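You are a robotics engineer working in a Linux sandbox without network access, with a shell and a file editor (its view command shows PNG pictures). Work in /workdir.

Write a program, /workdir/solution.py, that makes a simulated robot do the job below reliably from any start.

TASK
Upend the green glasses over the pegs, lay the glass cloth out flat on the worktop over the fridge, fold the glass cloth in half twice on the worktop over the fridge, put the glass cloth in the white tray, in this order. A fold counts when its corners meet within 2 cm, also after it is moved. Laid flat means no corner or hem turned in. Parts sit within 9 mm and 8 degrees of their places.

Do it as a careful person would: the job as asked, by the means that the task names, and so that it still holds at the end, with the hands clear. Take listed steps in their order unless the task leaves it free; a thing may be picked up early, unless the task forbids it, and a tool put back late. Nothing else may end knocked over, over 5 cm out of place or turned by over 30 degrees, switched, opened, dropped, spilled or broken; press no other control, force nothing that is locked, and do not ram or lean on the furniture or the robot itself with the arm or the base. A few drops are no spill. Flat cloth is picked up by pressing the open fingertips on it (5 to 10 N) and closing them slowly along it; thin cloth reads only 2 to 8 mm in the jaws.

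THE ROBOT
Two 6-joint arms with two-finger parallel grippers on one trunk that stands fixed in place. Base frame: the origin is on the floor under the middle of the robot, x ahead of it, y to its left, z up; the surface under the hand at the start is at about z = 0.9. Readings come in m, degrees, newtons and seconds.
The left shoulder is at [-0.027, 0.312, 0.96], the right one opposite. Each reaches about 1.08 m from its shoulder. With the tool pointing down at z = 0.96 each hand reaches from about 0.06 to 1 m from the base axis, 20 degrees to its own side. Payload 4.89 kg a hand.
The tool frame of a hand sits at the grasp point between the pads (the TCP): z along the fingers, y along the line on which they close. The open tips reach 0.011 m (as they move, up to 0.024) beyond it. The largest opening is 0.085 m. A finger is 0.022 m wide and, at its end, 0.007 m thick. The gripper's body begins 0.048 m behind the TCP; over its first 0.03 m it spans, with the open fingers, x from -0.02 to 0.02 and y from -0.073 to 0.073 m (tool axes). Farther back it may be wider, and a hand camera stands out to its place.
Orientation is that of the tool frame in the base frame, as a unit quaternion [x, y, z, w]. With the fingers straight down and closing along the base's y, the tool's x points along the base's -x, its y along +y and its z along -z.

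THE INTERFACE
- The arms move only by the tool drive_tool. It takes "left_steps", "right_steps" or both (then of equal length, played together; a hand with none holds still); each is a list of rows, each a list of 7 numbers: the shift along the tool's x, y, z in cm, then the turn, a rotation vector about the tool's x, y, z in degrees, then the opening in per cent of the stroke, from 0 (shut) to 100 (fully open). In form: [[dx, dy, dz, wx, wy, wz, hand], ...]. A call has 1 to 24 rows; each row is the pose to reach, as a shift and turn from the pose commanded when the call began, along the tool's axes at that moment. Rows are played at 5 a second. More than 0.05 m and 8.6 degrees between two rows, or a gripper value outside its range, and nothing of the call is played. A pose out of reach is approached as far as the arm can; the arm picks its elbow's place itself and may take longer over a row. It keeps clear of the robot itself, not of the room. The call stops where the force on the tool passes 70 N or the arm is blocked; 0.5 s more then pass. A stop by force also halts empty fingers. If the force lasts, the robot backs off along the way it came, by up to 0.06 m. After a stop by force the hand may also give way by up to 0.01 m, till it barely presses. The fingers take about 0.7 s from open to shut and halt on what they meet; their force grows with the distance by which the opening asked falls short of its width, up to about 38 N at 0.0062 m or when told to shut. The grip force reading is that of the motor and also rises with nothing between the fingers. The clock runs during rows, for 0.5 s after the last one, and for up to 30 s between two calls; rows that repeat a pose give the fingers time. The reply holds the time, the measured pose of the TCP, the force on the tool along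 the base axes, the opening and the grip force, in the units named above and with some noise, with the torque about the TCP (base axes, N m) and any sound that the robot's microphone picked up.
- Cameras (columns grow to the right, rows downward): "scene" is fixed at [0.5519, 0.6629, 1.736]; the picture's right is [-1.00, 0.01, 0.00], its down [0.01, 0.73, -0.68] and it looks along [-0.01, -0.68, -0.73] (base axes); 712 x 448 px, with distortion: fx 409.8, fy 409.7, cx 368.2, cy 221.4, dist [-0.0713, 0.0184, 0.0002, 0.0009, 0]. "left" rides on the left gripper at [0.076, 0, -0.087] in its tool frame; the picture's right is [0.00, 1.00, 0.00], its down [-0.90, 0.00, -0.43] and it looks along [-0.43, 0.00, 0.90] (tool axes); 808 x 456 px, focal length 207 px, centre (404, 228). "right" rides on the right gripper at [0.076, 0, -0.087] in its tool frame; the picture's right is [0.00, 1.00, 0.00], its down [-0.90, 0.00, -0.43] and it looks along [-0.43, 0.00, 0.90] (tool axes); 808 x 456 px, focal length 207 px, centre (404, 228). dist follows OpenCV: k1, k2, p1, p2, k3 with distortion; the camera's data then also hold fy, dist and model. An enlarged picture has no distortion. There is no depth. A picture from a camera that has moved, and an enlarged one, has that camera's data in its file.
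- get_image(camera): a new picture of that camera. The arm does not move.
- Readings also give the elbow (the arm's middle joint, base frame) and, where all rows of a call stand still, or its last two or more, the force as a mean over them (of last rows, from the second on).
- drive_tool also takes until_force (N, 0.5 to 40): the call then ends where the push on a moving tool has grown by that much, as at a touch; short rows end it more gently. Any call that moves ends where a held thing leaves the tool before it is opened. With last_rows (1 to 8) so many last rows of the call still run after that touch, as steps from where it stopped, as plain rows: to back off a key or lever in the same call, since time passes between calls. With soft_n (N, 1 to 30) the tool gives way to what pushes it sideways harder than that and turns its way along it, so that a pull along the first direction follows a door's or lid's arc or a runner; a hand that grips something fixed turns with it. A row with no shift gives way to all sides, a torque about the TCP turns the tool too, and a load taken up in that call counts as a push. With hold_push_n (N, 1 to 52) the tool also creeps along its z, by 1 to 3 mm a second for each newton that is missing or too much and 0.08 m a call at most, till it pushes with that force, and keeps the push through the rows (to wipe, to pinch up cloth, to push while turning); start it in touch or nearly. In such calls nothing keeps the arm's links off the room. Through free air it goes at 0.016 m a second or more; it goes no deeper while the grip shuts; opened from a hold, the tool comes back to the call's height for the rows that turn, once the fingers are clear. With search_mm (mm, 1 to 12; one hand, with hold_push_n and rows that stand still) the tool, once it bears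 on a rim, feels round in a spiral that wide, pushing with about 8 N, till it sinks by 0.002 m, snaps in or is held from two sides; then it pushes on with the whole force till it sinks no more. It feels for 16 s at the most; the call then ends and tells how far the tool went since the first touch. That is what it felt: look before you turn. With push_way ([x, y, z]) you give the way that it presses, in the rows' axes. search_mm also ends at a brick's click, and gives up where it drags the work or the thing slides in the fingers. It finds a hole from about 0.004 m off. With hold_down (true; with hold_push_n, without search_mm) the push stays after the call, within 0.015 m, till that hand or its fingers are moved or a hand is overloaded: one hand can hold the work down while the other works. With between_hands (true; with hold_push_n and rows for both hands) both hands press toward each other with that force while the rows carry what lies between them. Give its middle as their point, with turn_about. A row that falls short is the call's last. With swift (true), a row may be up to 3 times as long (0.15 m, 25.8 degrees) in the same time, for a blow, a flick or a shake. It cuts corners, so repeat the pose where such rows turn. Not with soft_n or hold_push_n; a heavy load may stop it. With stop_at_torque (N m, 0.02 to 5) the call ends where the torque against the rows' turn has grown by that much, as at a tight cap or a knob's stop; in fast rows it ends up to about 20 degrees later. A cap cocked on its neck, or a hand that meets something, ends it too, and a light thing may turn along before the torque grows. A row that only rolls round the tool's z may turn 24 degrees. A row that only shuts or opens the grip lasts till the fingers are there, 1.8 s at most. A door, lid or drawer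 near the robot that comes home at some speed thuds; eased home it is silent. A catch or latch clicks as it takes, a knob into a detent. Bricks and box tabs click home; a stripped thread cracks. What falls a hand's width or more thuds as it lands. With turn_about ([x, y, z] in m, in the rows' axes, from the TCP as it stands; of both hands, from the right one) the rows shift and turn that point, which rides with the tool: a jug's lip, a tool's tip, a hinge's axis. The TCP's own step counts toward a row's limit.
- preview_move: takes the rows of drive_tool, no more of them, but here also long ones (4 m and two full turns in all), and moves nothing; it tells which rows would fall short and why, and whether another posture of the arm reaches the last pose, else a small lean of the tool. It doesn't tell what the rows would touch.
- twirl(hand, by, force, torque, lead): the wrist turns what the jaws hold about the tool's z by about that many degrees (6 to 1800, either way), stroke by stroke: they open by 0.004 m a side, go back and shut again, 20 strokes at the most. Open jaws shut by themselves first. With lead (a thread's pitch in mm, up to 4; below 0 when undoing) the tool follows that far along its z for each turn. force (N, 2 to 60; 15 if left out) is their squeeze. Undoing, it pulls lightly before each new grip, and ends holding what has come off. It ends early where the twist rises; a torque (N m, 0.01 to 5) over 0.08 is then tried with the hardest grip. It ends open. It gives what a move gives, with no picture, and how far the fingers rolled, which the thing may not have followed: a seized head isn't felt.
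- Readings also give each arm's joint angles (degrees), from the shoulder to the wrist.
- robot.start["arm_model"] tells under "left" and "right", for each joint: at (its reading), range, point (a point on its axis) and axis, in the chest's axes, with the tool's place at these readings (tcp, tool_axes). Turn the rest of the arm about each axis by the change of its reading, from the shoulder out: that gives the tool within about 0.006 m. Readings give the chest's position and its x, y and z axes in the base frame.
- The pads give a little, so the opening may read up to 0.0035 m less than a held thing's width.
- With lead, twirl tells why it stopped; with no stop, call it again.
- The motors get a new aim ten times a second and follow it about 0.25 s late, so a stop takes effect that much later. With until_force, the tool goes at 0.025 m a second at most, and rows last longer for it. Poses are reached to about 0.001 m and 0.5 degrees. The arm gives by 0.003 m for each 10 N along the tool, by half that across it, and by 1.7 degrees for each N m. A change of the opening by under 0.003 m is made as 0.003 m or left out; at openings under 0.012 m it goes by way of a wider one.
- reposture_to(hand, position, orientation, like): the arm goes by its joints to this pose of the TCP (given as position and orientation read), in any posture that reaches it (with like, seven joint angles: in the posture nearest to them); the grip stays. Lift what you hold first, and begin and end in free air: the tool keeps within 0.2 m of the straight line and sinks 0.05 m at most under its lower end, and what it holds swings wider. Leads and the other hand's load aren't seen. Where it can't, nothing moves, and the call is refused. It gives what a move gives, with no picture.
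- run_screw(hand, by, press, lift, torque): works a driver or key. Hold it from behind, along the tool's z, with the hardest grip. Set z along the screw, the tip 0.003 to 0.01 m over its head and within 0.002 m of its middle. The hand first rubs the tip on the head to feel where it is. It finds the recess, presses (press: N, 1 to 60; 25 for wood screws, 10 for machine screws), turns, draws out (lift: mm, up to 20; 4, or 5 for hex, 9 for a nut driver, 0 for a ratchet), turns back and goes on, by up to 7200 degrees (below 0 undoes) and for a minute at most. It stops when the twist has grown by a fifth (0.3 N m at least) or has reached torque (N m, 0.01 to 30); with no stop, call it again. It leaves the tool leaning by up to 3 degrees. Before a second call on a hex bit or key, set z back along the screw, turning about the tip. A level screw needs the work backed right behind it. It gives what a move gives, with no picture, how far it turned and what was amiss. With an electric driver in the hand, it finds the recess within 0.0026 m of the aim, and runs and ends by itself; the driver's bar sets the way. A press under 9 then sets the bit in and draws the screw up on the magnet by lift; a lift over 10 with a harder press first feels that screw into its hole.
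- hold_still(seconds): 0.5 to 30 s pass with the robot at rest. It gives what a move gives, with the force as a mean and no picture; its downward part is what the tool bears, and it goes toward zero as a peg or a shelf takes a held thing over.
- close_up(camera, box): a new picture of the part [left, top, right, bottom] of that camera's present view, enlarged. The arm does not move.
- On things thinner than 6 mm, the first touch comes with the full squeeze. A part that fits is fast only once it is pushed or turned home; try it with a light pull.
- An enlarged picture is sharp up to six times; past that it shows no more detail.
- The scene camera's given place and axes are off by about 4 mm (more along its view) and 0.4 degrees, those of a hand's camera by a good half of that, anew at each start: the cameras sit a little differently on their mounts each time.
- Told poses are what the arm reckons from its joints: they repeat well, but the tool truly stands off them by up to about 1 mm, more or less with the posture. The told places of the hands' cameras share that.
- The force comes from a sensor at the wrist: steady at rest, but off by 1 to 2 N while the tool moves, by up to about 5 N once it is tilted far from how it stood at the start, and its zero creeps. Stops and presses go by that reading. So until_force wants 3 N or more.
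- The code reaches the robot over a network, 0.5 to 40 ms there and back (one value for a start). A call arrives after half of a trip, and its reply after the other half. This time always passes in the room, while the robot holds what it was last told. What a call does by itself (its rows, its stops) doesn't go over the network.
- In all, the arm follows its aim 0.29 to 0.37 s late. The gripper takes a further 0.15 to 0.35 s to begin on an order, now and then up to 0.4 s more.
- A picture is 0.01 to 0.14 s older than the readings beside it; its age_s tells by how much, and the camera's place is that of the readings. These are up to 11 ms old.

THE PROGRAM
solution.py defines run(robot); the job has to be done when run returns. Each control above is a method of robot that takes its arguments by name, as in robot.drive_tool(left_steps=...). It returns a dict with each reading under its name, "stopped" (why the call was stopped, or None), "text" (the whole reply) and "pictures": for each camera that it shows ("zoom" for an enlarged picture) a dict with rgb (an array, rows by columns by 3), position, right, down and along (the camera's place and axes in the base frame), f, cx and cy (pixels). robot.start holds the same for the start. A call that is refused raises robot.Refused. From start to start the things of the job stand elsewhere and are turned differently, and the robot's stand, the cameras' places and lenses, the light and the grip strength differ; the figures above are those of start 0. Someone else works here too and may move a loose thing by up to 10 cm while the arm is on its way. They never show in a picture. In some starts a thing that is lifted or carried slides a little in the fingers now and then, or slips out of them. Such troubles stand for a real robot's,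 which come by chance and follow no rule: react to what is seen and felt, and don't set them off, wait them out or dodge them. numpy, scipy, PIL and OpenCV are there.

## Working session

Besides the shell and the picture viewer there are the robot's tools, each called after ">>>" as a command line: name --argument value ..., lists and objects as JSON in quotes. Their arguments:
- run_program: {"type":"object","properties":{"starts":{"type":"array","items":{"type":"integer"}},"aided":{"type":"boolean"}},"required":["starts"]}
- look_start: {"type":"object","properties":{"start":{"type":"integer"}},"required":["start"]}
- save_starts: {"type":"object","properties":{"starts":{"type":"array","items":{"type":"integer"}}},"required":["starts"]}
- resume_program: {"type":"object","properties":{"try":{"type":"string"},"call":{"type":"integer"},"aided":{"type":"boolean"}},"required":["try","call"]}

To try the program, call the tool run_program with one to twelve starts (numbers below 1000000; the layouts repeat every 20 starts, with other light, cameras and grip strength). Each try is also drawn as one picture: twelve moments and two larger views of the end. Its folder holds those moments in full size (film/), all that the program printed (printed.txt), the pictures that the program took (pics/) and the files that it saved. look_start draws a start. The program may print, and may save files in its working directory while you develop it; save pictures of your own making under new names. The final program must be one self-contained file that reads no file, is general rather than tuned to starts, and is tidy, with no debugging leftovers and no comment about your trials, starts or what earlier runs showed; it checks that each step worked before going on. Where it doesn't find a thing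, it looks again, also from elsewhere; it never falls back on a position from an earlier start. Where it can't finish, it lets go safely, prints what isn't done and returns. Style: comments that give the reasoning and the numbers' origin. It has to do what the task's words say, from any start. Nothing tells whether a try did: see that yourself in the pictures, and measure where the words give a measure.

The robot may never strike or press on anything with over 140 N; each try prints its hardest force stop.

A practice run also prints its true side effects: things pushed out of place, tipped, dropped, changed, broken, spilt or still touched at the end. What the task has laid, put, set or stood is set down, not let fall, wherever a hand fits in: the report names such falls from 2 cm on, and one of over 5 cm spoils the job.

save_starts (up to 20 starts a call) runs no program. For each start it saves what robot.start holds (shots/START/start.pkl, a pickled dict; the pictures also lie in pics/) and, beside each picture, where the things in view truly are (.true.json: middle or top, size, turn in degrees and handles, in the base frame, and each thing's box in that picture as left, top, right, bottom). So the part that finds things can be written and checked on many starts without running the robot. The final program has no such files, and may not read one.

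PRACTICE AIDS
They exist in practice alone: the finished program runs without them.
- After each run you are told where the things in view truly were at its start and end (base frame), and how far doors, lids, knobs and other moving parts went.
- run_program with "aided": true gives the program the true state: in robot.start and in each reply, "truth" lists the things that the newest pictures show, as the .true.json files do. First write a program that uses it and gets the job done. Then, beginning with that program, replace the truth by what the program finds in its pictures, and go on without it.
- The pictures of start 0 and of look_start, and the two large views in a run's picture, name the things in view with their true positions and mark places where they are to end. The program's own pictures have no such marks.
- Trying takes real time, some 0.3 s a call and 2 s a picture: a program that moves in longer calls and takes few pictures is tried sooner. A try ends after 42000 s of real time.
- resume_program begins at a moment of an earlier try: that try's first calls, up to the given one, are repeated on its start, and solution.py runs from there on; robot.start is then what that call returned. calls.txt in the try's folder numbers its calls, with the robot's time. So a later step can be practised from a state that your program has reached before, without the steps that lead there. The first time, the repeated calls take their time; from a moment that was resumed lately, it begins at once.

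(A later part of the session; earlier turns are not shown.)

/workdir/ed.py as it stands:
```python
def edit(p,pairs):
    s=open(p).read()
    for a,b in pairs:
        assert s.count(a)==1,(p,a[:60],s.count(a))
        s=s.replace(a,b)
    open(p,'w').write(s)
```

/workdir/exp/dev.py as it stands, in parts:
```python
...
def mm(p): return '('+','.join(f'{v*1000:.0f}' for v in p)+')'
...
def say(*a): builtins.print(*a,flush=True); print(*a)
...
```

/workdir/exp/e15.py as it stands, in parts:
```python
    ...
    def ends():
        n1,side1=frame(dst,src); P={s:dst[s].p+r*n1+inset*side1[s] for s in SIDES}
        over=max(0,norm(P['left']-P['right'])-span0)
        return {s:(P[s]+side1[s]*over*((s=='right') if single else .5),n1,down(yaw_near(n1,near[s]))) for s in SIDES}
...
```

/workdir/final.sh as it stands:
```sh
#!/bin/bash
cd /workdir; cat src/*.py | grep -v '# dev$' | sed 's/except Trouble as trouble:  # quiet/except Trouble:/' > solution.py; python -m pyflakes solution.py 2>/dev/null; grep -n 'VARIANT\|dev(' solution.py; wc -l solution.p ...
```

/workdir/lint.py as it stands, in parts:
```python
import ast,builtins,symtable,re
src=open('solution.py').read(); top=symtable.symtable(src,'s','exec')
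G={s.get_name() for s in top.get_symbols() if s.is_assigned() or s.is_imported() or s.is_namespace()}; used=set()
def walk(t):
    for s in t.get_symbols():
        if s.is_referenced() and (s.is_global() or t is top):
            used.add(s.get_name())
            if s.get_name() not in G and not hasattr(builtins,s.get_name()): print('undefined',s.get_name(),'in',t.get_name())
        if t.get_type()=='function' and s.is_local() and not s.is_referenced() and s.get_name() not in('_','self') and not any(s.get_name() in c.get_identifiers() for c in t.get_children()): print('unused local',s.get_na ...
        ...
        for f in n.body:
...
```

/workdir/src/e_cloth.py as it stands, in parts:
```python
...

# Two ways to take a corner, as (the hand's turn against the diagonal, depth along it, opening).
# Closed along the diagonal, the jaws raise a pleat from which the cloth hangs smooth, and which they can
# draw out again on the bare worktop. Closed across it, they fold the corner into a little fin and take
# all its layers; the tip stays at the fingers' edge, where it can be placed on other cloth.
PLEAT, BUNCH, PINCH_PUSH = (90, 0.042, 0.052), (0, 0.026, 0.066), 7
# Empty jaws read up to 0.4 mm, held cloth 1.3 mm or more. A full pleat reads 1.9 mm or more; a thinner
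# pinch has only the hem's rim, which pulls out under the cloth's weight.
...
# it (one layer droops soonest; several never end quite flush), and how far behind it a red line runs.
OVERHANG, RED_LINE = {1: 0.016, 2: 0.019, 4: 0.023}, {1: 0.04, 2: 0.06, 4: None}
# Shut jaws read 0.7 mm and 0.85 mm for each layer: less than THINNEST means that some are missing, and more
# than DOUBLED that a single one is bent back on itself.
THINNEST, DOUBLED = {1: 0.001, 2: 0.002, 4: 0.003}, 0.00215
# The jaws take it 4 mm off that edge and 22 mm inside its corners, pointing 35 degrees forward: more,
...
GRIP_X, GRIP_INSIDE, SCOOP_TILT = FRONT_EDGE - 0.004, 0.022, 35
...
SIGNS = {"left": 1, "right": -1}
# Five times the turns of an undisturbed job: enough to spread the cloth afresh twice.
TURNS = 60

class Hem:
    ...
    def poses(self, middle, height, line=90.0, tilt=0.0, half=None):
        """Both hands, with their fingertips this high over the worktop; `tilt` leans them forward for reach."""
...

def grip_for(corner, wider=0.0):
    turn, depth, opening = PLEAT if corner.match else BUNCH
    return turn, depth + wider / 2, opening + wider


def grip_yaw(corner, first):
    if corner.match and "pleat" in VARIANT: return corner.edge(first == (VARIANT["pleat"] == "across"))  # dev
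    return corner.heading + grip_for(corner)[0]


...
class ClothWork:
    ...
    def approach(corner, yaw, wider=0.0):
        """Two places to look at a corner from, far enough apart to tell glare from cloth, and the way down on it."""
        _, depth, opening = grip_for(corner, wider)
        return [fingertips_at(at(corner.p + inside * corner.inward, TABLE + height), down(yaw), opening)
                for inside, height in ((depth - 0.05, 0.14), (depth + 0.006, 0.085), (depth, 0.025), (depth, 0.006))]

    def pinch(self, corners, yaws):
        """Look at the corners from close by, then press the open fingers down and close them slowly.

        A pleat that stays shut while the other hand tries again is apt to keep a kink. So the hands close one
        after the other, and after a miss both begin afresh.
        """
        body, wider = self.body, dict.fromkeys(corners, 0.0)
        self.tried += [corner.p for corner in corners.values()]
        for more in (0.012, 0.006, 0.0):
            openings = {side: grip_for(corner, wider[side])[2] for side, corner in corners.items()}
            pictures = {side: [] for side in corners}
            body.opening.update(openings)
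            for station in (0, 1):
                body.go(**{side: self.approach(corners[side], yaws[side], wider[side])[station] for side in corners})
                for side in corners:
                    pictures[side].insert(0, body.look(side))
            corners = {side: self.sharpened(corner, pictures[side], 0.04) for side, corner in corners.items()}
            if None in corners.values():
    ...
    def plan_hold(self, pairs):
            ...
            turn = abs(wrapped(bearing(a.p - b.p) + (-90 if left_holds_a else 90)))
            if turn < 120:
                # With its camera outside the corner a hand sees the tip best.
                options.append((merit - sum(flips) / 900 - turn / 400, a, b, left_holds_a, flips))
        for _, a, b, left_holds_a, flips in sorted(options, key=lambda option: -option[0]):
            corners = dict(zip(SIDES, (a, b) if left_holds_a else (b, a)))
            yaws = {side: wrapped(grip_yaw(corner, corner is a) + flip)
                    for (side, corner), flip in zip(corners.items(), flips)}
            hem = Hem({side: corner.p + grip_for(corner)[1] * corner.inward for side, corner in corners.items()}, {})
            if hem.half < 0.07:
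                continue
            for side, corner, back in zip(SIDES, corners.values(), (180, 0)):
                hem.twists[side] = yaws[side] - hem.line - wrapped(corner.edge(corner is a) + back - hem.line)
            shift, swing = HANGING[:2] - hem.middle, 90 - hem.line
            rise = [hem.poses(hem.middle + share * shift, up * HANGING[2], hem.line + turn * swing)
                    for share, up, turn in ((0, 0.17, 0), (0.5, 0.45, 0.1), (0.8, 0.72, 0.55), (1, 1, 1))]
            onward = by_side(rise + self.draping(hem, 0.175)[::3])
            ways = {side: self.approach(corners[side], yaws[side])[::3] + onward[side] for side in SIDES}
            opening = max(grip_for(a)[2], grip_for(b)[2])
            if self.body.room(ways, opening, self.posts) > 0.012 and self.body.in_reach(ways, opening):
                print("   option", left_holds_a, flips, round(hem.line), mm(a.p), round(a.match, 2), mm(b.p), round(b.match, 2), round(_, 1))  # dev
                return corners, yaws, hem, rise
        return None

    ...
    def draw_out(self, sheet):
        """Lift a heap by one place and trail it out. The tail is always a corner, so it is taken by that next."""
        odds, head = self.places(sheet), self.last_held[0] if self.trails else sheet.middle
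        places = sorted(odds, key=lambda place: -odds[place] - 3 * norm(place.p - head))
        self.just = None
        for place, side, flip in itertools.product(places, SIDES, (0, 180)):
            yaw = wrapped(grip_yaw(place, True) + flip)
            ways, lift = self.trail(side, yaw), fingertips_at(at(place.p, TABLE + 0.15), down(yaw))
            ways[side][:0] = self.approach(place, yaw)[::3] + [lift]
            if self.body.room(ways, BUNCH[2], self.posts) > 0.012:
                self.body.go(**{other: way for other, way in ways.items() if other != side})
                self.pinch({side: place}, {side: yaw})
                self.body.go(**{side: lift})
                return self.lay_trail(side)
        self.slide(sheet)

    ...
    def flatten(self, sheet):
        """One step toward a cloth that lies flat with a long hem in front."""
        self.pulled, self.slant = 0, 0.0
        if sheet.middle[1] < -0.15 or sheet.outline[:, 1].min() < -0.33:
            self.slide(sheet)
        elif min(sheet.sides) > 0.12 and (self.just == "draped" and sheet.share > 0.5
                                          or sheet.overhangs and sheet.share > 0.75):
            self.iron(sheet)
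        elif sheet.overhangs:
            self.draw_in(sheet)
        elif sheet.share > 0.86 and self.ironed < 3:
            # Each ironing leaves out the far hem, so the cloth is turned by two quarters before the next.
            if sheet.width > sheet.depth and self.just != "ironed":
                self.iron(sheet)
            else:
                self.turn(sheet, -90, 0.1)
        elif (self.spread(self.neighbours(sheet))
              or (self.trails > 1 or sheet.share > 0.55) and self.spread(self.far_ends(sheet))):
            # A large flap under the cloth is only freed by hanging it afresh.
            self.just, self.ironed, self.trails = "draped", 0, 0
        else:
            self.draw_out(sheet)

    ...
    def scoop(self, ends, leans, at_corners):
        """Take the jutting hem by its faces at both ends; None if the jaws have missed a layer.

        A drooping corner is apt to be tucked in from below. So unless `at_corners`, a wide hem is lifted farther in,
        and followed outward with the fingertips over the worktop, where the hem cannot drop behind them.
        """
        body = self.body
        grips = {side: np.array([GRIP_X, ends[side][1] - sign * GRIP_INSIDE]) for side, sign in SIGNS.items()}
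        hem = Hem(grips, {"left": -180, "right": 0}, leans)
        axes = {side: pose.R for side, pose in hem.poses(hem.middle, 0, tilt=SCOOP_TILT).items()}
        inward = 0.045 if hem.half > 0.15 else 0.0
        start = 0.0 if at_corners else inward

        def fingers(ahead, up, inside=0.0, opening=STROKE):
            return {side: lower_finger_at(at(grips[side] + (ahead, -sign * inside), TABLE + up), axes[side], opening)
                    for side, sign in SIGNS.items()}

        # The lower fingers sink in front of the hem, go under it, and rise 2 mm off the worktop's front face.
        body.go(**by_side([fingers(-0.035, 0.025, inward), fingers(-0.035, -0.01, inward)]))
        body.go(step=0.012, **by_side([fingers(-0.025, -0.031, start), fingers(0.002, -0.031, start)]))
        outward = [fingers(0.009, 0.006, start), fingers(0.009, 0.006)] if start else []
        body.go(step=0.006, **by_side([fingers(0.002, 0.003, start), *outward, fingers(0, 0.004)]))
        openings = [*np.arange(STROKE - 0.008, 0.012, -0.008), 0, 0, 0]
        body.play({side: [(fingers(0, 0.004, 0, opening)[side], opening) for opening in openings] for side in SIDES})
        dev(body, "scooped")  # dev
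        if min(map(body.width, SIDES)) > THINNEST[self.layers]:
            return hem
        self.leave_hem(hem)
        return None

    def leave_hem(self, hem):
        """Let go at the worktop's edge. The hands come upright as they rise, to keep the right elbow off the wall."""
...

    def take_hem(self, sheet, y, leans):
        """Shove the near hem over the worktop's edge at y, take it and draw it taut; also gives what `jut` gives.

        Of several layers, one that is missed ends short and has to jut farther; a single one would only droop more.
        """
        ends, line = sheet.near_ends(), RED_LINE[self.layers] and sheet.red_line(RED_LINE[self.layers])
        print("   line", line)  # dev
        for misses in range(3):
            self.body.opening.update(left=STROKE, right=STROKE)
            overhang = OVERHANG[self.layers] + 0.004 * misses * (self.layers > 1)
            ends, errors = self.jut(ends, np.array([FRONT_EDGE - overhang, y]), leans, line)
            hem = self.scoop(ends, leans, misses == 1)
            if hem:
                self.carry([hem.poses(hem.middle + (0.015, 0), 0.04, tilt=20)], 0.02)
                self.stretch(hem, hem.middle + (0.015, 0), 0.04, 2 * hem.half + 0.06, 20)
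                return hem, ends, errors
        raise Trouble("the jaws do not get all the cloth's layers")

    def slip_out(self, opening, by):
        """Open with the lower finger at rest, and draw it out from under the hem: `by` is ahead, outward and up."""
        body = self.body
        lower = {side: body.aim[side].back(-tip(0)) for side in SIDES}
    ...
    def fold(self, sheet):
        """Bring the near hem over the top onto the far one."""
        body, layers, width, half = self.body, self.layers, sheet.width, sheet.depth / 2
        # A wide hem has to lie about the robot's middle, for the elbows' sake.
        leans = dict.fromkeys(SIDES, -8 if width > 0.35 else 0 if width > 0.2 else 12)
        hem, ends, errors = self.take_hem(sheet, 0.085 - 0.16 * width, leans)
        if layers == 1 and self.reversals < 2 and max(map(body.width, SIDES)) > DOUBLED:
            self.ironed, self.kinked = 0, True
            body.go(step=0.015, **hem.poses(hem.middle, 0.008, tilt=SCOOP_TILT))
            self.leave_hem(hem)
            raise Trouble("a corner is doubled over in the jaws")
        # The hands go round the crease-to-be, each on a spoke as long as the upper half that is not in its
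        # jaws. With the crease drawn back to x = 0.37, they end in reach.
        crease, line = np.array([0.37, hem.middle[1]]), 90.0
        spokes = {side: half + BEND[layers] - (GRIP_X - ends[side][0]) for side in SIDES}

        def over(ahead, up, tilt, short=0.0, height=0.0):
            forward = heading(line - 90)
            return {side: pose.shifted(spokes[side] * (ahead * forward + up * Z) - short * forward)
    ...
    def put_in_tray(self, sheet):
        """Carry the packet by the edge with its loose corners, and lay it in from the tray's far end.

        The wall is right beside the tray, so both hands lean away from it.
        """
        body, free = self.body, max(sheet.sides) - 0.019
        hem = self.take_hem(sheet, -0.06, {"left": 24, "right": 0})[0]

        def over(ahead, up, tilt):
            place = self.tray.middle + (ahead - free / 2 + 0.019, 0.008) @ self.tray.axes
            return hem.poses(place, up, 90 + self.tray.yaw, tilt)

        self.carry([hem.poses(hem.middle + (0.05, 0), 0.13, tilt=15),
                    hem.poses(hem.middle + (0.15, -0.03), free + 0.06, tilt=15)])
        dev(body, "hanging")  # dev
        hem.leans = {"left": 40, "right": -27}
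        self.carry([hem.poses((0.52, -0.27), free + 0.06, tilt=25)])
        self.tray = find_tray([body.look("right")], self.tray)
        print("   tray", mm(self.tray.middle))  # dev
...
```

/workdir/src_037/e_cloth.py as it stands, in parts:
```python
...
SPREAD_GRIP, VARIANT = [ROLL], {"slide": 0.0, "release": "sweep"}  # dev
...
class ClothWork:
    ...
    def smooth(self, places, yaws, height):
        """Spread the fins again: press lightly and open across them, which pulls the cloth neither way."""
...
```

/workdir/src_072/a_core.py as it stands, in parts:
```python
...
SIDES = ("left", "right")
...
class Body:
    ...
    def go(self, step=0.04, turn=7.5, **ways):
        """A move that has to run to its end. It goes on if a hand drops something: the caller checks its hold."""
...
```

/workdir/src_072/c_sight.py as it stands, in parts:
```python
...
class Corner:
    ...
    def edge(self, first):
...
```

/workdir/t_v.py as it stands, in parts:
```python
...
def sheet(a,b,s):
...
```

View /workdir/v/a.png

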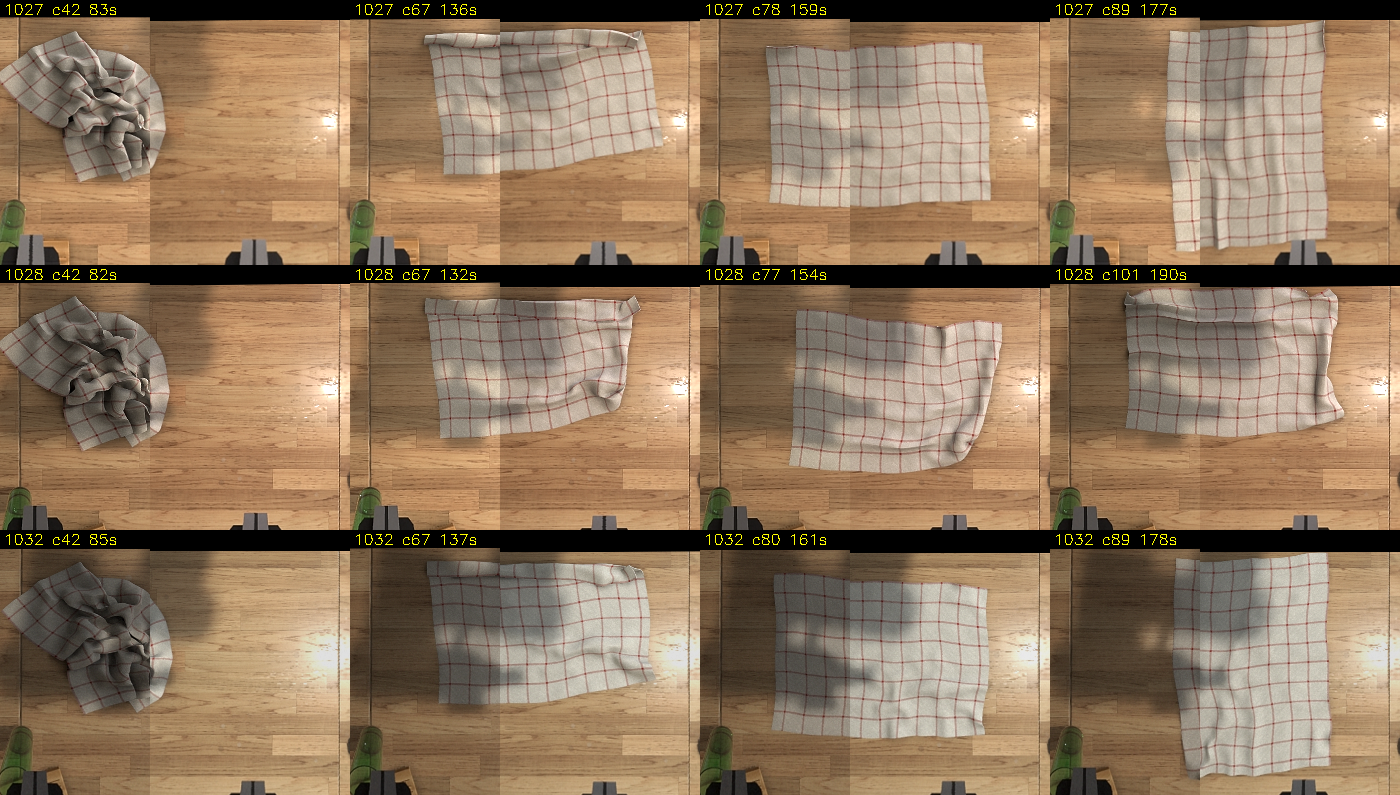

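```bash
cd /workdir && python - <<'E'
from ed import edit
edit('src/e_cloth.py',[
('''# Two ways to take a corner, as (the hand's turn against the diagonal, depth along it, opening).
# Closed along the diagonal, the jaws raise a pleat from which the cloth hangs smooth, and which they can
# draw out again on the bare worktop. Closed across it, they fold the corner into a little fin and take
# all its layers; the tip stays at the fingers' edge, where it can be placed on other cloth.
PLEAT, BUNCH, PINCH_PUSH = (90, 0.042, 0.052), (0, 0.026, 0.066), 7
''','''# Two ways to take a corner, as (depth along its diagonal, opening). On an open corner the jaws raise a pleat
# beside the hem that is to be held, from which the cloth hangs smooth. A bunched-up one they take whole.
PLEAT, BUNCH, PINCH_PUSH = (0.037, 0.048), (0.026, 0.066), 7
'''),
('''{1: 0.016, 2: 0.019, 4: 0.023}''','''{1: 0.016, 2: 0.019, 4: 0.03}'''),
('''{1: 0.001, 2: 0.002, 4: 0.003}''','''{1: 0.001, 2: 0.00195, 4: 0.00335}'''),
('''# Five times the turns of an undisturbed job: enough to spread the cloth afresh twice.
TURNS = 60''','''# Eight times the turns of an undisturbed job: enough to spread the cloth afresh twice.
TURNS = 100'''),
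('''    turn, depth, opening = PLEAT if corner.match else BUNCH
    return turn, depth + wider / 2, opening + wider
''','''    depth, opening = PLEAT if corner.match else BUNCH
    return depth + wider * (0.7 if corner.match else 0.5), opening + wider
'''),
('''    if corner.match and "pleat" in VARIANT: return corner.edge(first == (VARIANT["pleat"] == "across"))  # dev
    return corner.heading + grip_for(corner)[0]
''','''    return corner.edge(first) if corner.match else corner.heading
'''),
('''        _, depth, opening = grip_for(corner, wider)''','''        depth, opening = grip_for(corner, wider)'''),
('''grip_for(corner, wider[side])[2]''','''grip_for(corner, wider[side])[1]'''),
('''grip_for(corner)[1] * corner.inward''','''grip_for(corner)[0] * corner.inward'''),
('''max(grip_for(a)[2], grip_for(b)[2])''','''max(grip_for(a)[1], grip_for(b)[1])'''),
('''BUNCH[2]''','''BUNCH[1]'''),
('''        elif sheet.share > 0.86 and self.ironed < 3:
            # Each ironing leaves out the far hem, so the cloth is turned by two quarters before the next.
''','''        elif sheet.share > (0.83 if self.just == "turned" else 0.86) and self.ironed < 3:
            # Each ironing leaves out the far hem, so the cloth is turned by two quarters before the next;
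            # that ruffles it by up to 3 % of its area.
'''),
('''        if min(map(body.width, SIDES)) > THINNEST[self.layers]:
            return hem
        self.leave_hem(hem)
        return None
''','''        if self.holds_all_layers():
            return hem
        self.leave_hem(hem)
        return None

    def holds_all_layers(self):
        return min(map(self.body.width, SIDES)) > THINNEST[self.layers]
'''),
('''    def take_hem(self, sheet, y, leans):''','''    def lay_back(self, hem):
        self.body.go(step=0.015, **hem.poses(hem.middle, 0.008, tilt=SCOOP_TILT))
        self.leave_hem(hem)

    def take_hem(self, sheet, y, leans):'''),
('''2 * hem.half + 0.06, 20)
                return hem, ends, errors
''','''2 * hem.half + 0.06, 20)
                # The layers bulge in the jaws till they are taut; only now can they be counted for sure.
                if self.holds_all_layers():
                    return hem, ends, errors
                say("   lays back", self.layers, *map(self.body.width, SIDES))  # dev
                self.lay_back(hem)
'''),
('''            body.go(step=0.015, **hem.poses(hem.middle, 0.008, tilt=SCOOP_TILT))
            self.leave_hem(hem)
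            raise''','''            self.lay_back(hem)
            raise'''),
('''        body, free = self.body, max(sheet.sides) - 0.019
        hem = self.take_hem(sheet, -0.06, {"left": 24, "right": 0})[0]

        def over(ahead, up, tilt):
            place = self.tray.middle + (ahead - free / 2 + 0.019, 0.008) @ self.tray.axes
''','''        hem, ends, _ = self.take_hem(sheet, -0.06, {"left": 24, "right": 0})
        body, bite = self.body, GRIP_X - ends["right"][0]
        free = max(sheet.sides) - bite

        def over(ahead, up, tilt):
            # Let go, the packet's end unbends and so runs on by 13 mm.
            place = self.tray.middle + (ahead + (bite - free) / 2 + 0.013, 0.008) @ self.tray.axes
'''),
])
E
./final.sh; python lint.py | grep -v 'unused local'; cat t_fz.py | head -40; grep -n "grip_for\|PLEAT\|BUNCH" t_fz*.py tools.py
```

```text
1914 solution.py
unused globals {'run'}
[]
# dry run: a mishap after every call; least wall gap on the way out
from t_el import *
import builtins,t_dry2,t_dry3,t_el
t_dry2.print=lambda *a:BAD.append(a)
BAD=[]
class Rb4(Rb2):
    n=0; fail=None; wall=1; where=None
    def drive_tool(s,**k):
        import inspect
        J={}
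        for side in SIDES:
            rows=k.get(side+'_steps') or [[0]*7]; A=s.B.aim[side]; q=s.B.joints(side)[None]; J[side]=[]
            for r in map(np.array,rows):
                P=A@Pose(r[:3]/100,Rotation.from_rotvec(np.radians(r[3:6])).as_matrix()); q,ok=s.B.arms[side].solve(stack([P]),q); J[side].append(q[0])
        g=wall_gap(s.B.arms['right'].balls(np.array(J['right']),.085)).min()
        names=[f.function for f in inspect.stack()[2:6] if f.function!='<module>']
        if g<s.wall: s.wall,s.where=g,names
        out=Rb2.drive_tool(s,**k); s.n+=1
        if s.n==s.fail: s.at=names; s.wall=1; s.least=1; out['stopped']='x'
        return out
def mk4():
    R=Rb4(); B=R.B=Body(R); W=ClothWork(B,None,[]); W.withdraw(); B.look=lambda *a:None; W.sharpened=lambda c,p,r:c; W.stretch=lambda *a:None; R.least=1
    W.curls_up=lambda s:False; W.lies_in_tray=lambda:True; B.look_at=lambda *a:None; R.lost=()
    B.width=lambda s:0 if s in R.lost and B.opening[s]==0 else max(.002 if W.layers==1 else .004,B.last[s+'_width']); W.tray=Box(TRAY,.47,-.485,0); R.hold_still=lambda seconds:{}; R.n=0; return R,B,W
def cases():
    f=lambda *a:setattr(S:=fake(*a),'red_line',lambda a:a) or S
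    return {'iron':(1,f((.5,.06),4,.43,.25)),'fold1':(1,flat_sheet()),'turn':(2,f((.45,.02),0,.435,.155)),'fold2':(2,f((.54,.06),0,.155,.435)),'turn4':(4,f((.47,.06),0,.155,.218)),'tray':(4,f((.45,-.03),0,.155,.218))}
def one(a):
    name,k,lost=a; layers,S=cases()[name]; R,B,W=mk4(); W.layers=layers; W.just='draped'; W.facing=name=='tray'; R.fail=k; BAD.clear()
    try: W.step(S)
    except Trouble as e: pass
    else:
        if k is not None: return None
        W.withdraw(); return (name,R.n,round(R.wall,3),R.where,round(R.least,3))
    R.lost=lost; BAD.clear(); p=B.fingertips('right').round(2)
    W.put_down(); R.lost=SIDES; W.withdraw()
    return (name,k,lost,R.at[:2],p,round(R.wall,3),R.where[:2],round(R.least,3),BAD[:1])
if __name__=='__main__':
    from multiprocessing import Pool
    with Pool(4) as P:
```

```bash
cd /workdir && ./final.sh && python lint.py | grep -v 'unused local'; wc -l solution.py; timeout 500 python t_fz.py 0.012 | tail -20
```

```text
1914 solution.py
unused globals {'run'}
[]
1914 solution.py
('iron', 6, np.float64(0.044), ['go', 'withdraw', 'mk4', 'one'], np.float64(0.186))
('fold1', 18, np.float64(0.019), ['go', 'scoop', 'take_hem', 'fold'], np.float64(0.139))
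('turn', 5, np.float64(0.044), ['go', 'withdraw', 'mk4', 'one'], np.float64(0.111))
('fold2', 19, np.float64(0.033), ['go', 'carry', 'fold', 'step'], np.float64(0.034))
('turn4', 7, np.float64(0.044), ['go', 'withdraw', 'mk4', 'one'], np.float64(0.153))
('tray', 22, np.float64(0.028), ['go', 'scoop', 'take_hem', 'put_in_tray'], np.float64(0.023))
```

```bash
cd /workdir && cp -r src src_076; cp solution.py final_076.py; cat src/a_core.py src/b_room.py
```

```text
"""Upend the glasses over the pegs; lay the cloth flat, fold it twice and put it in the tray.

Everything is found in the hand cameras' pictures. Lengths are in metres, angles in degrees, places in the base frame.
"""
import contextlib
import functools
import itertools
import math

import cv2
import numpy as np
from scipy import ndimage, optimize
from scipy.spatial.transform import Rotation

SIDES = ("left", "right")
X, Y, Z = np.eye(3)
STROKE = 0.085
RING = np.array([(math.cos(a), math.sin(a)) for a in np.radians(np.arange(0, 360, 10))])


class Trouble(Exception):
    """A step that did not work."""


def unit(v):
    v = np.asarray(v, float)
    return v / (np.linalg.norm(v) + 1e-12)


def norm(v):
    return float(np.linalg.norm(v))


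def at(xy, z):
    return np.array([xy[0], xy[1], z], float)


def heading(degrees):
    return np.array([math.cos(math.radians(degrees)), math.sin(math.radians(degrees)), 0.0])


def bearing(v):
    return math.degrees(math.atan2(v[1], v[0]))


def wrapped(degrees):
    return (degrees + 180) % 360 - 180


def spin(axis, degrees):
    return Rotation.from_rotvec(unit(axis) * math.radians(degrees)).as_matrix()


def down(yaw=0.0, lean=0.0):
    """Tool axes with the fingers down, their tips leaning by `lean` toward the heading `yaw`.

    The jaws close level and across that heading; the camera is on the side away from it.
    """
    return spin(Z, yaw) @ spin(Y, -lean) @ np.diag([-1.0, 1.0, -1.0])


def turned(R, v):
    return np.einsum("...ij,...j->...i", R, v)


class Pose:
    """A place p and axes R (columns x, y, z), or a stack of them."""

    def __init__(self, p, R):
        self.p, self.R = np.array(p, float), np.array(R, float)

    def __matmul__(self, other):
        return Pose(self.p + turned(self.R, other.p), self.R @ other.R)

    def __getitem__(self, index):
        return Pose(self.p[index], self.R[index])

    def shifted(self, by):
        return Pose(self.p + by, self.R)

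    def back(self, by):
        return Pose(self.p - by * self.R[..., 2], self.R)

    def turn_to(self, other):
        return Rotation.from_matrix(np.swapaxes(self.R, -1, -2) @ other.R).as_rotvec()

    def toward(self, other, share):
        turn = Rotation.from_rotvec(self.turn_to(other) * share).as_matrix()
        return Pose(self.p + share * (other.p - self.p), self.R @ turn)


def stack(poses):
    return Pose([pose.p for pose in poses], [pose.R for pose in poses])


def tip(opening):
    """How far the fingertips reach beyond the TCP: they swing on 57 mm links, 11 mm open, 24 mm shut."""
    return math.sqrt(0.057 ** 2 - (opening / 2 - 0.0055) ** 2) - 0.0324


def fingertips_at(place, R, opening=0.0):
    """The pose of the TCP that puts the middle between the fingertips there."""
    return Pose(place - tip(opening) * R[:, 2], R)


def hand_balls(opening):
    """Balls (x, y, z, radius; tool axes) that cover a hand, after its outline in the other hand's camera."""
    end, half = tip(opening), opening / 2
    balls = [(0, 0, z, 0.042) for z in (-0.125, -0.16, -0.2, -0.24, -0.27)]          # body and wrist
    balls += [(0.083, 0, -0.1, 0.022), (0.055, 0, -0.113, 0.012)]                     # camera on its stalk
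    for s in (-1, 1):
        balls += [(x, s * (half + 0.0065), end - z, 0.0075) for x in (-0.0045, 0.0045)
                  for z in (0.006, 0.016, 0.026, 0.036)]                              # finger
        balls += [(x, s * (half + 0.003), end - 0.046, 0.01) for x in (-0.01, 0.01)]  # inner link
        knuckle, root = np.array([0, s * (half + 0.02), end - 0.05]), np.array([0, s * 0.06, end - 0.093])
        balls += [(*(knuckle + t * (root - knuckle)), 0.014) for t in (0, 0.33, 0.67, 1)]
        balls += [(0, s * 0.015, -0.068, 0.024), (0, s * 0.02, -0.09, 0.025)]         # palm
        balls += [(-0.043, s * 0.006, -0.097, 0.019)]                                 # box at the back
    return np.array(balls)


class Arm:
    """Kinematics of one arm, from the model that the robot tells; all of it works on stacks."""

    def __init__(self, model, chest):
        self.used = [i for i, axis in enumerate(model["axis"]) if norm(axis) > 0.5]
        self.zero = np.radians(model["at"])[self.used]
        self.limits = np.radians(model["range"])[self.used]
        self.axes = np.array([unit(chest.R @ model["axis"][i]) for i in self.used])
        self.points = np.array([chest.p + chest.R @ model["point"][i] for i in self.used])
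        tool_axes = Rotation.from_matrix(np.array(model["tool_axes"]).T).as_matrix()
        self.tool = chest @ Pose(model["tcp"], tool_axes)

    def forward(self, q):
        """The tool's pose, and each joint's point and axis, at the joint angles q (n by 6)."""
        link = Pose(np.zeros((len(q), 3)), np.tile(np.eye(3), (len(q), 1, 1)))
        points, axes = [], []
        for point, axis, angle in zip(self.points, self.axes, (q - self.zero).T):
            points.append(link.p + link.R @ point)
            axes.append(link.R @ axis)
            R = link.R @ Rotation.from_rotvec(angle[:, None] * axis).as_matrix()
            link = Pose(points[-1] - R @ point, R)
        return link @ self.tool, np.stack(points, 1), np.stack(axes, 1)

    def solve(self, pose, q):
        """Joint angles for the poses, by Newton's method from the nearby angles q, and which are sound.

        Sound means reached, 8 degrees inside the joints' ranges, and 15 degrees off the straight
        elbow and the straight wrist, where the arm would have to whip round.
        """
        for _ in range(12):
            tool, points, axes = self.forward(q)
            error = np.c_[pose.p - tool.p, turned(tool.R, tool.turn_to(pose))]
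            reached = np.abs(error).max(1) < 5e-4
            if reached.all():
                break
            Jt = np.concatenate([np.cross(axes, tool.p[:, None] - points), axes], 2)
            step = turned(Jt, np.linalg.solve(np.swapaxes(Jt, 1, 2) @ Jt + 1e-5 * np.eye(6), error[..., None])[..., 0])
            q = q + step * np.minimum(1.0, 0.4 / (np.abs(step).max(1, keepdims=True) + 1e-9))
        inside = np.minimum(q - self.limits[:, 0], self.limits[:, 1] - q).min(1) > math.radians(8)
        bent = (q[:, 2] > math.radians(15)) & (np.abs(np.sin(q[:, 4])) > math.sin(math.radians(15)))
        return q, reached & inside & bent

    def balls(self, q, opening):
        """Middles (n by m by 3) and radii of balls that cover the hand, the wrist and the forearm."""
        tool, points, _ = self.forward(q)
        hand = hand_balls(opening)
        elbow, wrist, side_wrist = points[:, 2], points[:, 3], points[:, 4]
        arm = [elbow + t * (wrist - elbow) for t in (0, 0.33, 0.67, 1)] + [(wrist + side_wrist) / 2, side_wrist]
        middles = tool.p[:, None] + np.einsum("nij,mj->nmi", tool.R, hand[:, :3])
        return np.concatenate([middles, np.stack(arm, 1)], 1), np.r_[hand[:, 3], 0.075, 0.05, 0.05, 0.06, 0.055, 0.06]

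    def trace(self, legs, q, opening, steps=6):
        """Follow straight legs from the angles q: whether each way is sound, its end angles and its balls."""
        count = len(legs[-1].p)
        q = np.tile(q, (count, 1)) if q.ndim == 1 else q
        here, sound, swept = self.forward(q)[0], np.ones(count, bool), []
        for goal in legs:
            for share in np.arange(1, steps + 1) / steps:
                q, good = self.solve(here.toward(goal, share), q)
                sound &= good
                swept.append(self.balls(q, opening))
            here = goal
        return sound, q, (np.concatenate([m for m, _ in swept], 1), np.concatenate([r for _, r in swept]))


class Picture:
    """A picture with its camera, which takes places in the room to pixels."""

    def __init__(self, data):
        self.rgb = np.ascontiguousarray(data["rgb"])
        self.p = np.array(data["position"], float)
        self.R = np.array([unit(data[k]) for k in ("right", "down", "along")]).T
        self.K = np.array([[data["f"], 0, data["cx"]], [0, data.get("fy", data["f"]), data["cy"]], [0, 0, 1.0]])
        self.dist = np.array(data.get("dist", np.zeros(5)), float)
        self.hidden = np.zeros(self.rgb.shape[:2], bool)

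    def tones(self):
        """Brightness, yellowness and redness as logarithms, so that shadows leave the last two alone."""
        red, green, blue = np.log(cv2.GaussianBlur(self.rgb.astype(np.float32), (0, 0), 0.8) + 4).transpose(2, 0, 1)
        return green, green - blue, red - green

    def hide(self, middles, radii):
        """Mark what lies behind these balls."""
        mask = self.hidden.astype(np.uint8)
        for middle, radius in zip(middles, radii):
            ray = middle - self.p
            side = unit(np.cross(ray, self.R[:, 0]))
            rim = middle + radius * (RING[:, :1] * side + RING[:, 1:] * unit(np.cross(ray, side)))
            if ((rim - self.p) @ self.R[:, 2]).min() > 0.005:
                cv2.fillConvexPoly(mask, np.round(self.pixels(rim)).astype(np.int32), 1)
        self.hidden = mask > 0

    def pixels(self, points):
        c = (np.asarray(points, float) - self.p) @ self.R
        depth = np.maximum(c[..., 2], 1e-3)
        x, y = c[..., 0] / depth, c[..., 1] / depth
        if self.dist.any():
            k1, k2, p1, p2, k3 = self.dist[:5]
            r2 = np.minimum(x * x + y * y, 2.0)
            k = 1 + r2 * (k1 + r2 * (k2 + r2 * k3))
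            x, y = x * k + 2 * p1 * x * y + p2 * (r2 + 2 * x * x), y * k + p1 * (r2 + 2 * y * y) + 2 * p2 * x * y
        return np.stack([x * self.K[0, 0] + self.K[0, 2], y * self.K[1, 1] + self.K[1, 2]], -1)

    def sample(self, image, xy, z):
        """A picture-sized image at a raster of places on the level z; NaN where they are not seen."""
        pixels = self.pixels(np.concatenate([xy, np.full(xy.shape[:2] + (1,), z)], -1)).astype(np.float32)
        image = np.where(self.hidden, np.nan, image).astype(np.float32)
        return cv2.remap(image, pixels[..., 0], pixels[..., 1], cv2.INTER_LINEAR, borderValue=np.nan)


class Body:
    """The robot's controls in terms of poses in the base frame."""

    def __init__(self, robot):
        self.robot = robot
        self.last = robot.start
        chest = Pose(robot.start["chest position"], np.array(robot.start["chest axes"]).T)
        self.arms = {s: Arm(robot.start["arm_model"][s], chest) for s in SIDES}
        self.aim = {s: self.pose(s) for s in SIDES}
        self.opening = {s: min(STROKE, self.width(s)) for s in SIDES}

    def pose(self, side):
        return Pose(self.last[side + "_position"], Rotation.from_quat(self.last[side + "_orientation"]).as_matrix())

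    def fingertips(self, side):
        return self.pose(side).back(-tip(min(STROKE, self.width(side)))).p

    def joints(self, side):
        return np.radians(self.last[side + "_joint angles"])[self.arms[side].used]

    def width(self, side):
        return self.last[side + "_width"]

    def force(self, side):
        return np.array(self.last[side + "_contact_force"])

    def note(self, reply):
        self.last = {**self.last, **reply}
        return reply

    def rows(self, side, track):
        origin = self.aim[side]
        return [[*map(float, 100 * origin.R.T @ (pose.p - origin.p)), *map(float, np.degrees(origin.turn_to(pose))),
                 float(np.clip(100 * opening / STROKE, 0, 100))] for pose, opening in track]

    def play(self, tracks, **options):
        """Play rows of (pose, opening) for one or both hands; tells why it stopped, or None."""
        count = max(len(t) for t in tracks.values())
        for first in range(0, count, 24):
            rows, ends = {}, {}
            for side, track in tracks.items():
                part = [track[min(i, len(track) - 1)] for i in range(first, min(first + 24, count))]
                rows[side + "_steps"], ends[side] = self.rows(side, part), part[-1]
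            try:
                stopped = self.note(self.robot.drive_tool(**rows, **options))["stopped"]
            except self.robot.Refused as refusal:
                return "refused: %s" % refusal
            for side, (pose, opening) in ends.items():
                now = self.pose(side)
                # A loaded arm gives by a few millimetres; more than this means that it fell short.
                short = norm(now.p - pose.p) > 0.012 or norm(now.turn_to(pose)) > math.radians(4)
                if short and not options:
                    stopped = stopped or "the %s hand fell short" % side
                self.opening[side] = opening
                self.aim[side] = now if stopped or options else pose
            if stopped:
                return stopped
        return None

    def tracks(self, ways, step=0.04, turn=7.5, settle=1):
        """Rows along straight legs through the given poses, the hands keeping pace leg by leg."""
        tracks = {s: [] for s in ways}
        here = {s: self.aim[s] for s in ways}
        for leg in range(max(len(w) for w in ways.values())):
            goal = {s: w[min(leg, len(w) - 1)] for s, w in ways.items()}
            n = max(max(norm(goal[s].p - here[s].p) / step, math.degrees(norm(here[s].turn_to(goal[s]))) / turn)
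                    for s in ways)
            n = max(1, math.ceil(n))
            for s in ways:
                tracks[s] += [(here[s].toward(goal[s], (i + 1) / n), self.opening[s]) for i in range(n)]
            here = goal
        return {s: t + t[-1:] * settle for s, t in tracks.items()}

    def go(self, step=0.04, turn=7.5, **ways):
        """A move that has to run to its end. It goes on if a hand drops something: the caller checks its hold."""
        tracks = self.tracks({s: w if isinstance(w, list) else [w] for s, w in ways.items()}, step, turn)
        for _ in range(3):
            stopped = self.play(tracks)
            if not stopped:
                return
            if "left the tool" not in stopped:
                break
            off = [[norm(pose.p - self.aim[s].p) + 0.3 * norm(pose.turn_to(self.aim[s])) for pose, _ in track]
                   for s, track in tracks.items()]
            tracks = {s: track[np.sum(off, 0).argmin():] for s, track in tracks.items()}
        raise Trouble(stopped)

    def in_reach(self, ways, opening):
        """The robot's own verdict on these ways; it also knows how near it lets its arms come to each other."""
        rows = {side + "_steps": self.rows(side, [(pose, opening) for pose in way]) for side, way in ways.items()}
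        try:
            return "every row is in reach" in self.robot.preview_move(**rows)["text"]
        except self.robot.Refused:
            return False

    def room(self, ways, opening, posts):
        """The least gap between the arms, and from them to the walls and posts, on these ways; -1 if out of reach."""
        count, swept = max(map(len, ways.values())), []
        for side in SIDES:
            way = ways.get(side, [self.aim[side]])
            legs = [stack([way[min(i, len(way) - 1)]]) for i in range(count)]
            sound, _, (middles, radii) = self.arms[side].trace(legs, self.joints(side), opening, steps=4)
            if not sound[0]:
                return -1.0
            swept.append((middles.reshape(4 * count, -1, 3), radii.reshape(4 * count, -1)))
        (left, left_radii), (right, right_radii) = swept
        apart = np.linalg.norm(left[:, :, None] - right[:, None], axis=-1)
        between = apart - left_radii[..., None] - right_radii[:, None]
        return min([between.min()] + [wall_gap(balls).min() for balls in swept]
                   + [post_gap(balls, np.array(post), post[2]).min() for balls in swept for post in posts])

    def jaws(self, rows=3, **openings):
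        return self.play({s: [(self.aim[s], w)] * rows for s, w in openings.items()})

    def look(self, side, box=None):
        """A picture from a hand's camera, enlarged if a box is given, with the hands masked out."""
        if box is None:
            data = self.note(self.robot.get_image(camera=side))["pictures"][side]
        else:
            data = self.note(self.robot.close_up(camera=side, box=[int(v) for v in box]))["pictures"]["zoom"]
        picture = Picture(data)
        for hand_side in SIDES:
            hand, balls = self.pose(hand_side), hand_balls(min(STROKE, self.width(hand_side)))
            picture.hide(hand.p + balls[:, :3] @ hand.R.T, balls[:, 3] + 0.006)
        return picture

    def look_at(self, side, xy):
        """A picture enlarged four times round a place on the worktop."""
        whole = self.look(side)
        half = np.array(whole.rgb.shape[1::-1]) / 8
        middle = np.clip(whole.pixels(at(xy, TABLE)), half, 7 * half)
        return self.look(side, [*(middle - half), *(middle + half)])
# The fixed kitchen, measured in the hand cameras' pictures.
TABLE = 0.9
FRONT_EDGE, BACK_WALL, SIDE_WALL = 0.298, 1.08, -0.60

# The things' sizes, measured the same way.
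GLASS_RADIUS, RIM_RADIUS, GLASS_HEIGHT = 0.024, 0.0232, 0.14
BOARD_TOP, PEG_TOP, TRAY_TOP = TABLE + 0.016, TABLE + 0.095, TABLE + 0.03
BOARD, TRAY = (0.36, 0.08, BOARD_TOP, TABLE), (0.265, 0.2, TRAY_TOP, TABLE + 0.007)
PEG_STEPS = 0.07 * np.arange(-2, 3)

# 17 mm below a glass's end the pads lie on it in full and the links above them still clear it.
GRIP_DEPTH = 0.017
# At this height a held glass clears the glasses on the pegs by 2 cm.
CARRY = BOARD_TOP + 2 * GLASS_HEIGHT - GRIP_DEPTH + 0.02
HUB = np.array([0.55, -0.15, CARRY])
TAKE_OPENING, LEAVE_OPENING = 0.074, 0.06


def wall_gap(balls):
    """For each way, the least gap between its balls and the two walls."""
    middles, radii = balls
    return (np.minimum(middles[..., 1] - SIDE_WALL, BACK_WALL - middles[..., 0]) - radii).min(-1)


def post_gap(balls, xy, top, radius=GLASS_RADIUS):
    """For each way, the least gap between its balls and an upright cylinder on the worktop."""
    middles, radii = balls
    aside = np.maximum(np.linalg.norm(middles[..., :2] - xy[:2], axis=-1) - radius, 0)
    return (np.hypot(aside, np.maximum(middles[..., 2] - top, 0)) - radii).min(-1)


LEANS = 0, 15, 25, 35, 43, 50


class Approaches:
    """All the ways in which the right hand can come down on the top end of an upright glass."""

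    def __init__(self, arm, hub_joints, xy, top, opening, leans):
        self.angles = np.array([(yaw, lean) for lean in leans for yaw in range(-150, 151, 10)], float)
        hubs = stack([Pose(HUB, down(0, lean)) for _, lean in self.angles])
        over = stack([Pose(at(xy, CARRY), down(*angles)) for angles in self.angles])
        on = over.shifted((top - GRIP_DEPTH - CARRY) * Z)
        sound, q, swept = arm.trace([hubs, over, on], hub_joints, opening, steps=3)
        self.balls = arm.balls(q, opening)
        self.room = np.where(sound, wall_gap(swept), -1.0)
        self.gaps = {}

    def best(self, posts):
        """(merit, gap, yaw, lean) of the best way among the posts (x, y, top)."""
        for post in posts:
            if post not in self.gaps:
                self.gaps[post] = post_gap(self.balls, np.array(post), post[2])
        gap = np.min([self.room] + [self.gaps[post] for post in posts], axis=0)
        # A gap of 3 cm is ample; among ample ways the least twisted one wins.
        merit = -np.exp(-np.clip(gap, -0.1, 0.03) / 0.008) - np.abs(self.angles) @ [2e-4, 4e-4]
        i = int(np.argmax(merit))
        return merit[i], gap[i], *self.angles[i]


def plan_order(takes, puts, standing, pegs, others):
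    """Which glass to take next and which peg to put it on, so that all later steps keep room too.

    takes and puts hold the Approaches for the posts in standing and pegs; others are there throughout.
    """
    @functools.cache
    def search(glasses, free):
        if not glasses or not free:
            return 0.0, None
        filled = [pegs[j] for j in range(len(pegs)) if j not in free] + others
        options = []
        for i in glasses:
            posts = [standing[k] for k in glasses - {i}] + filled
            take = takes[i].best(posts)[0]
            options += [(take + puts[j].best(posts)[0] + search(glasses - {i}, free - {j})[0], (i, j)) for j in free]
        return max(options)

    return search(frozenset(range(len(standing))), frozenset(range(len(pegs))))[1]
```

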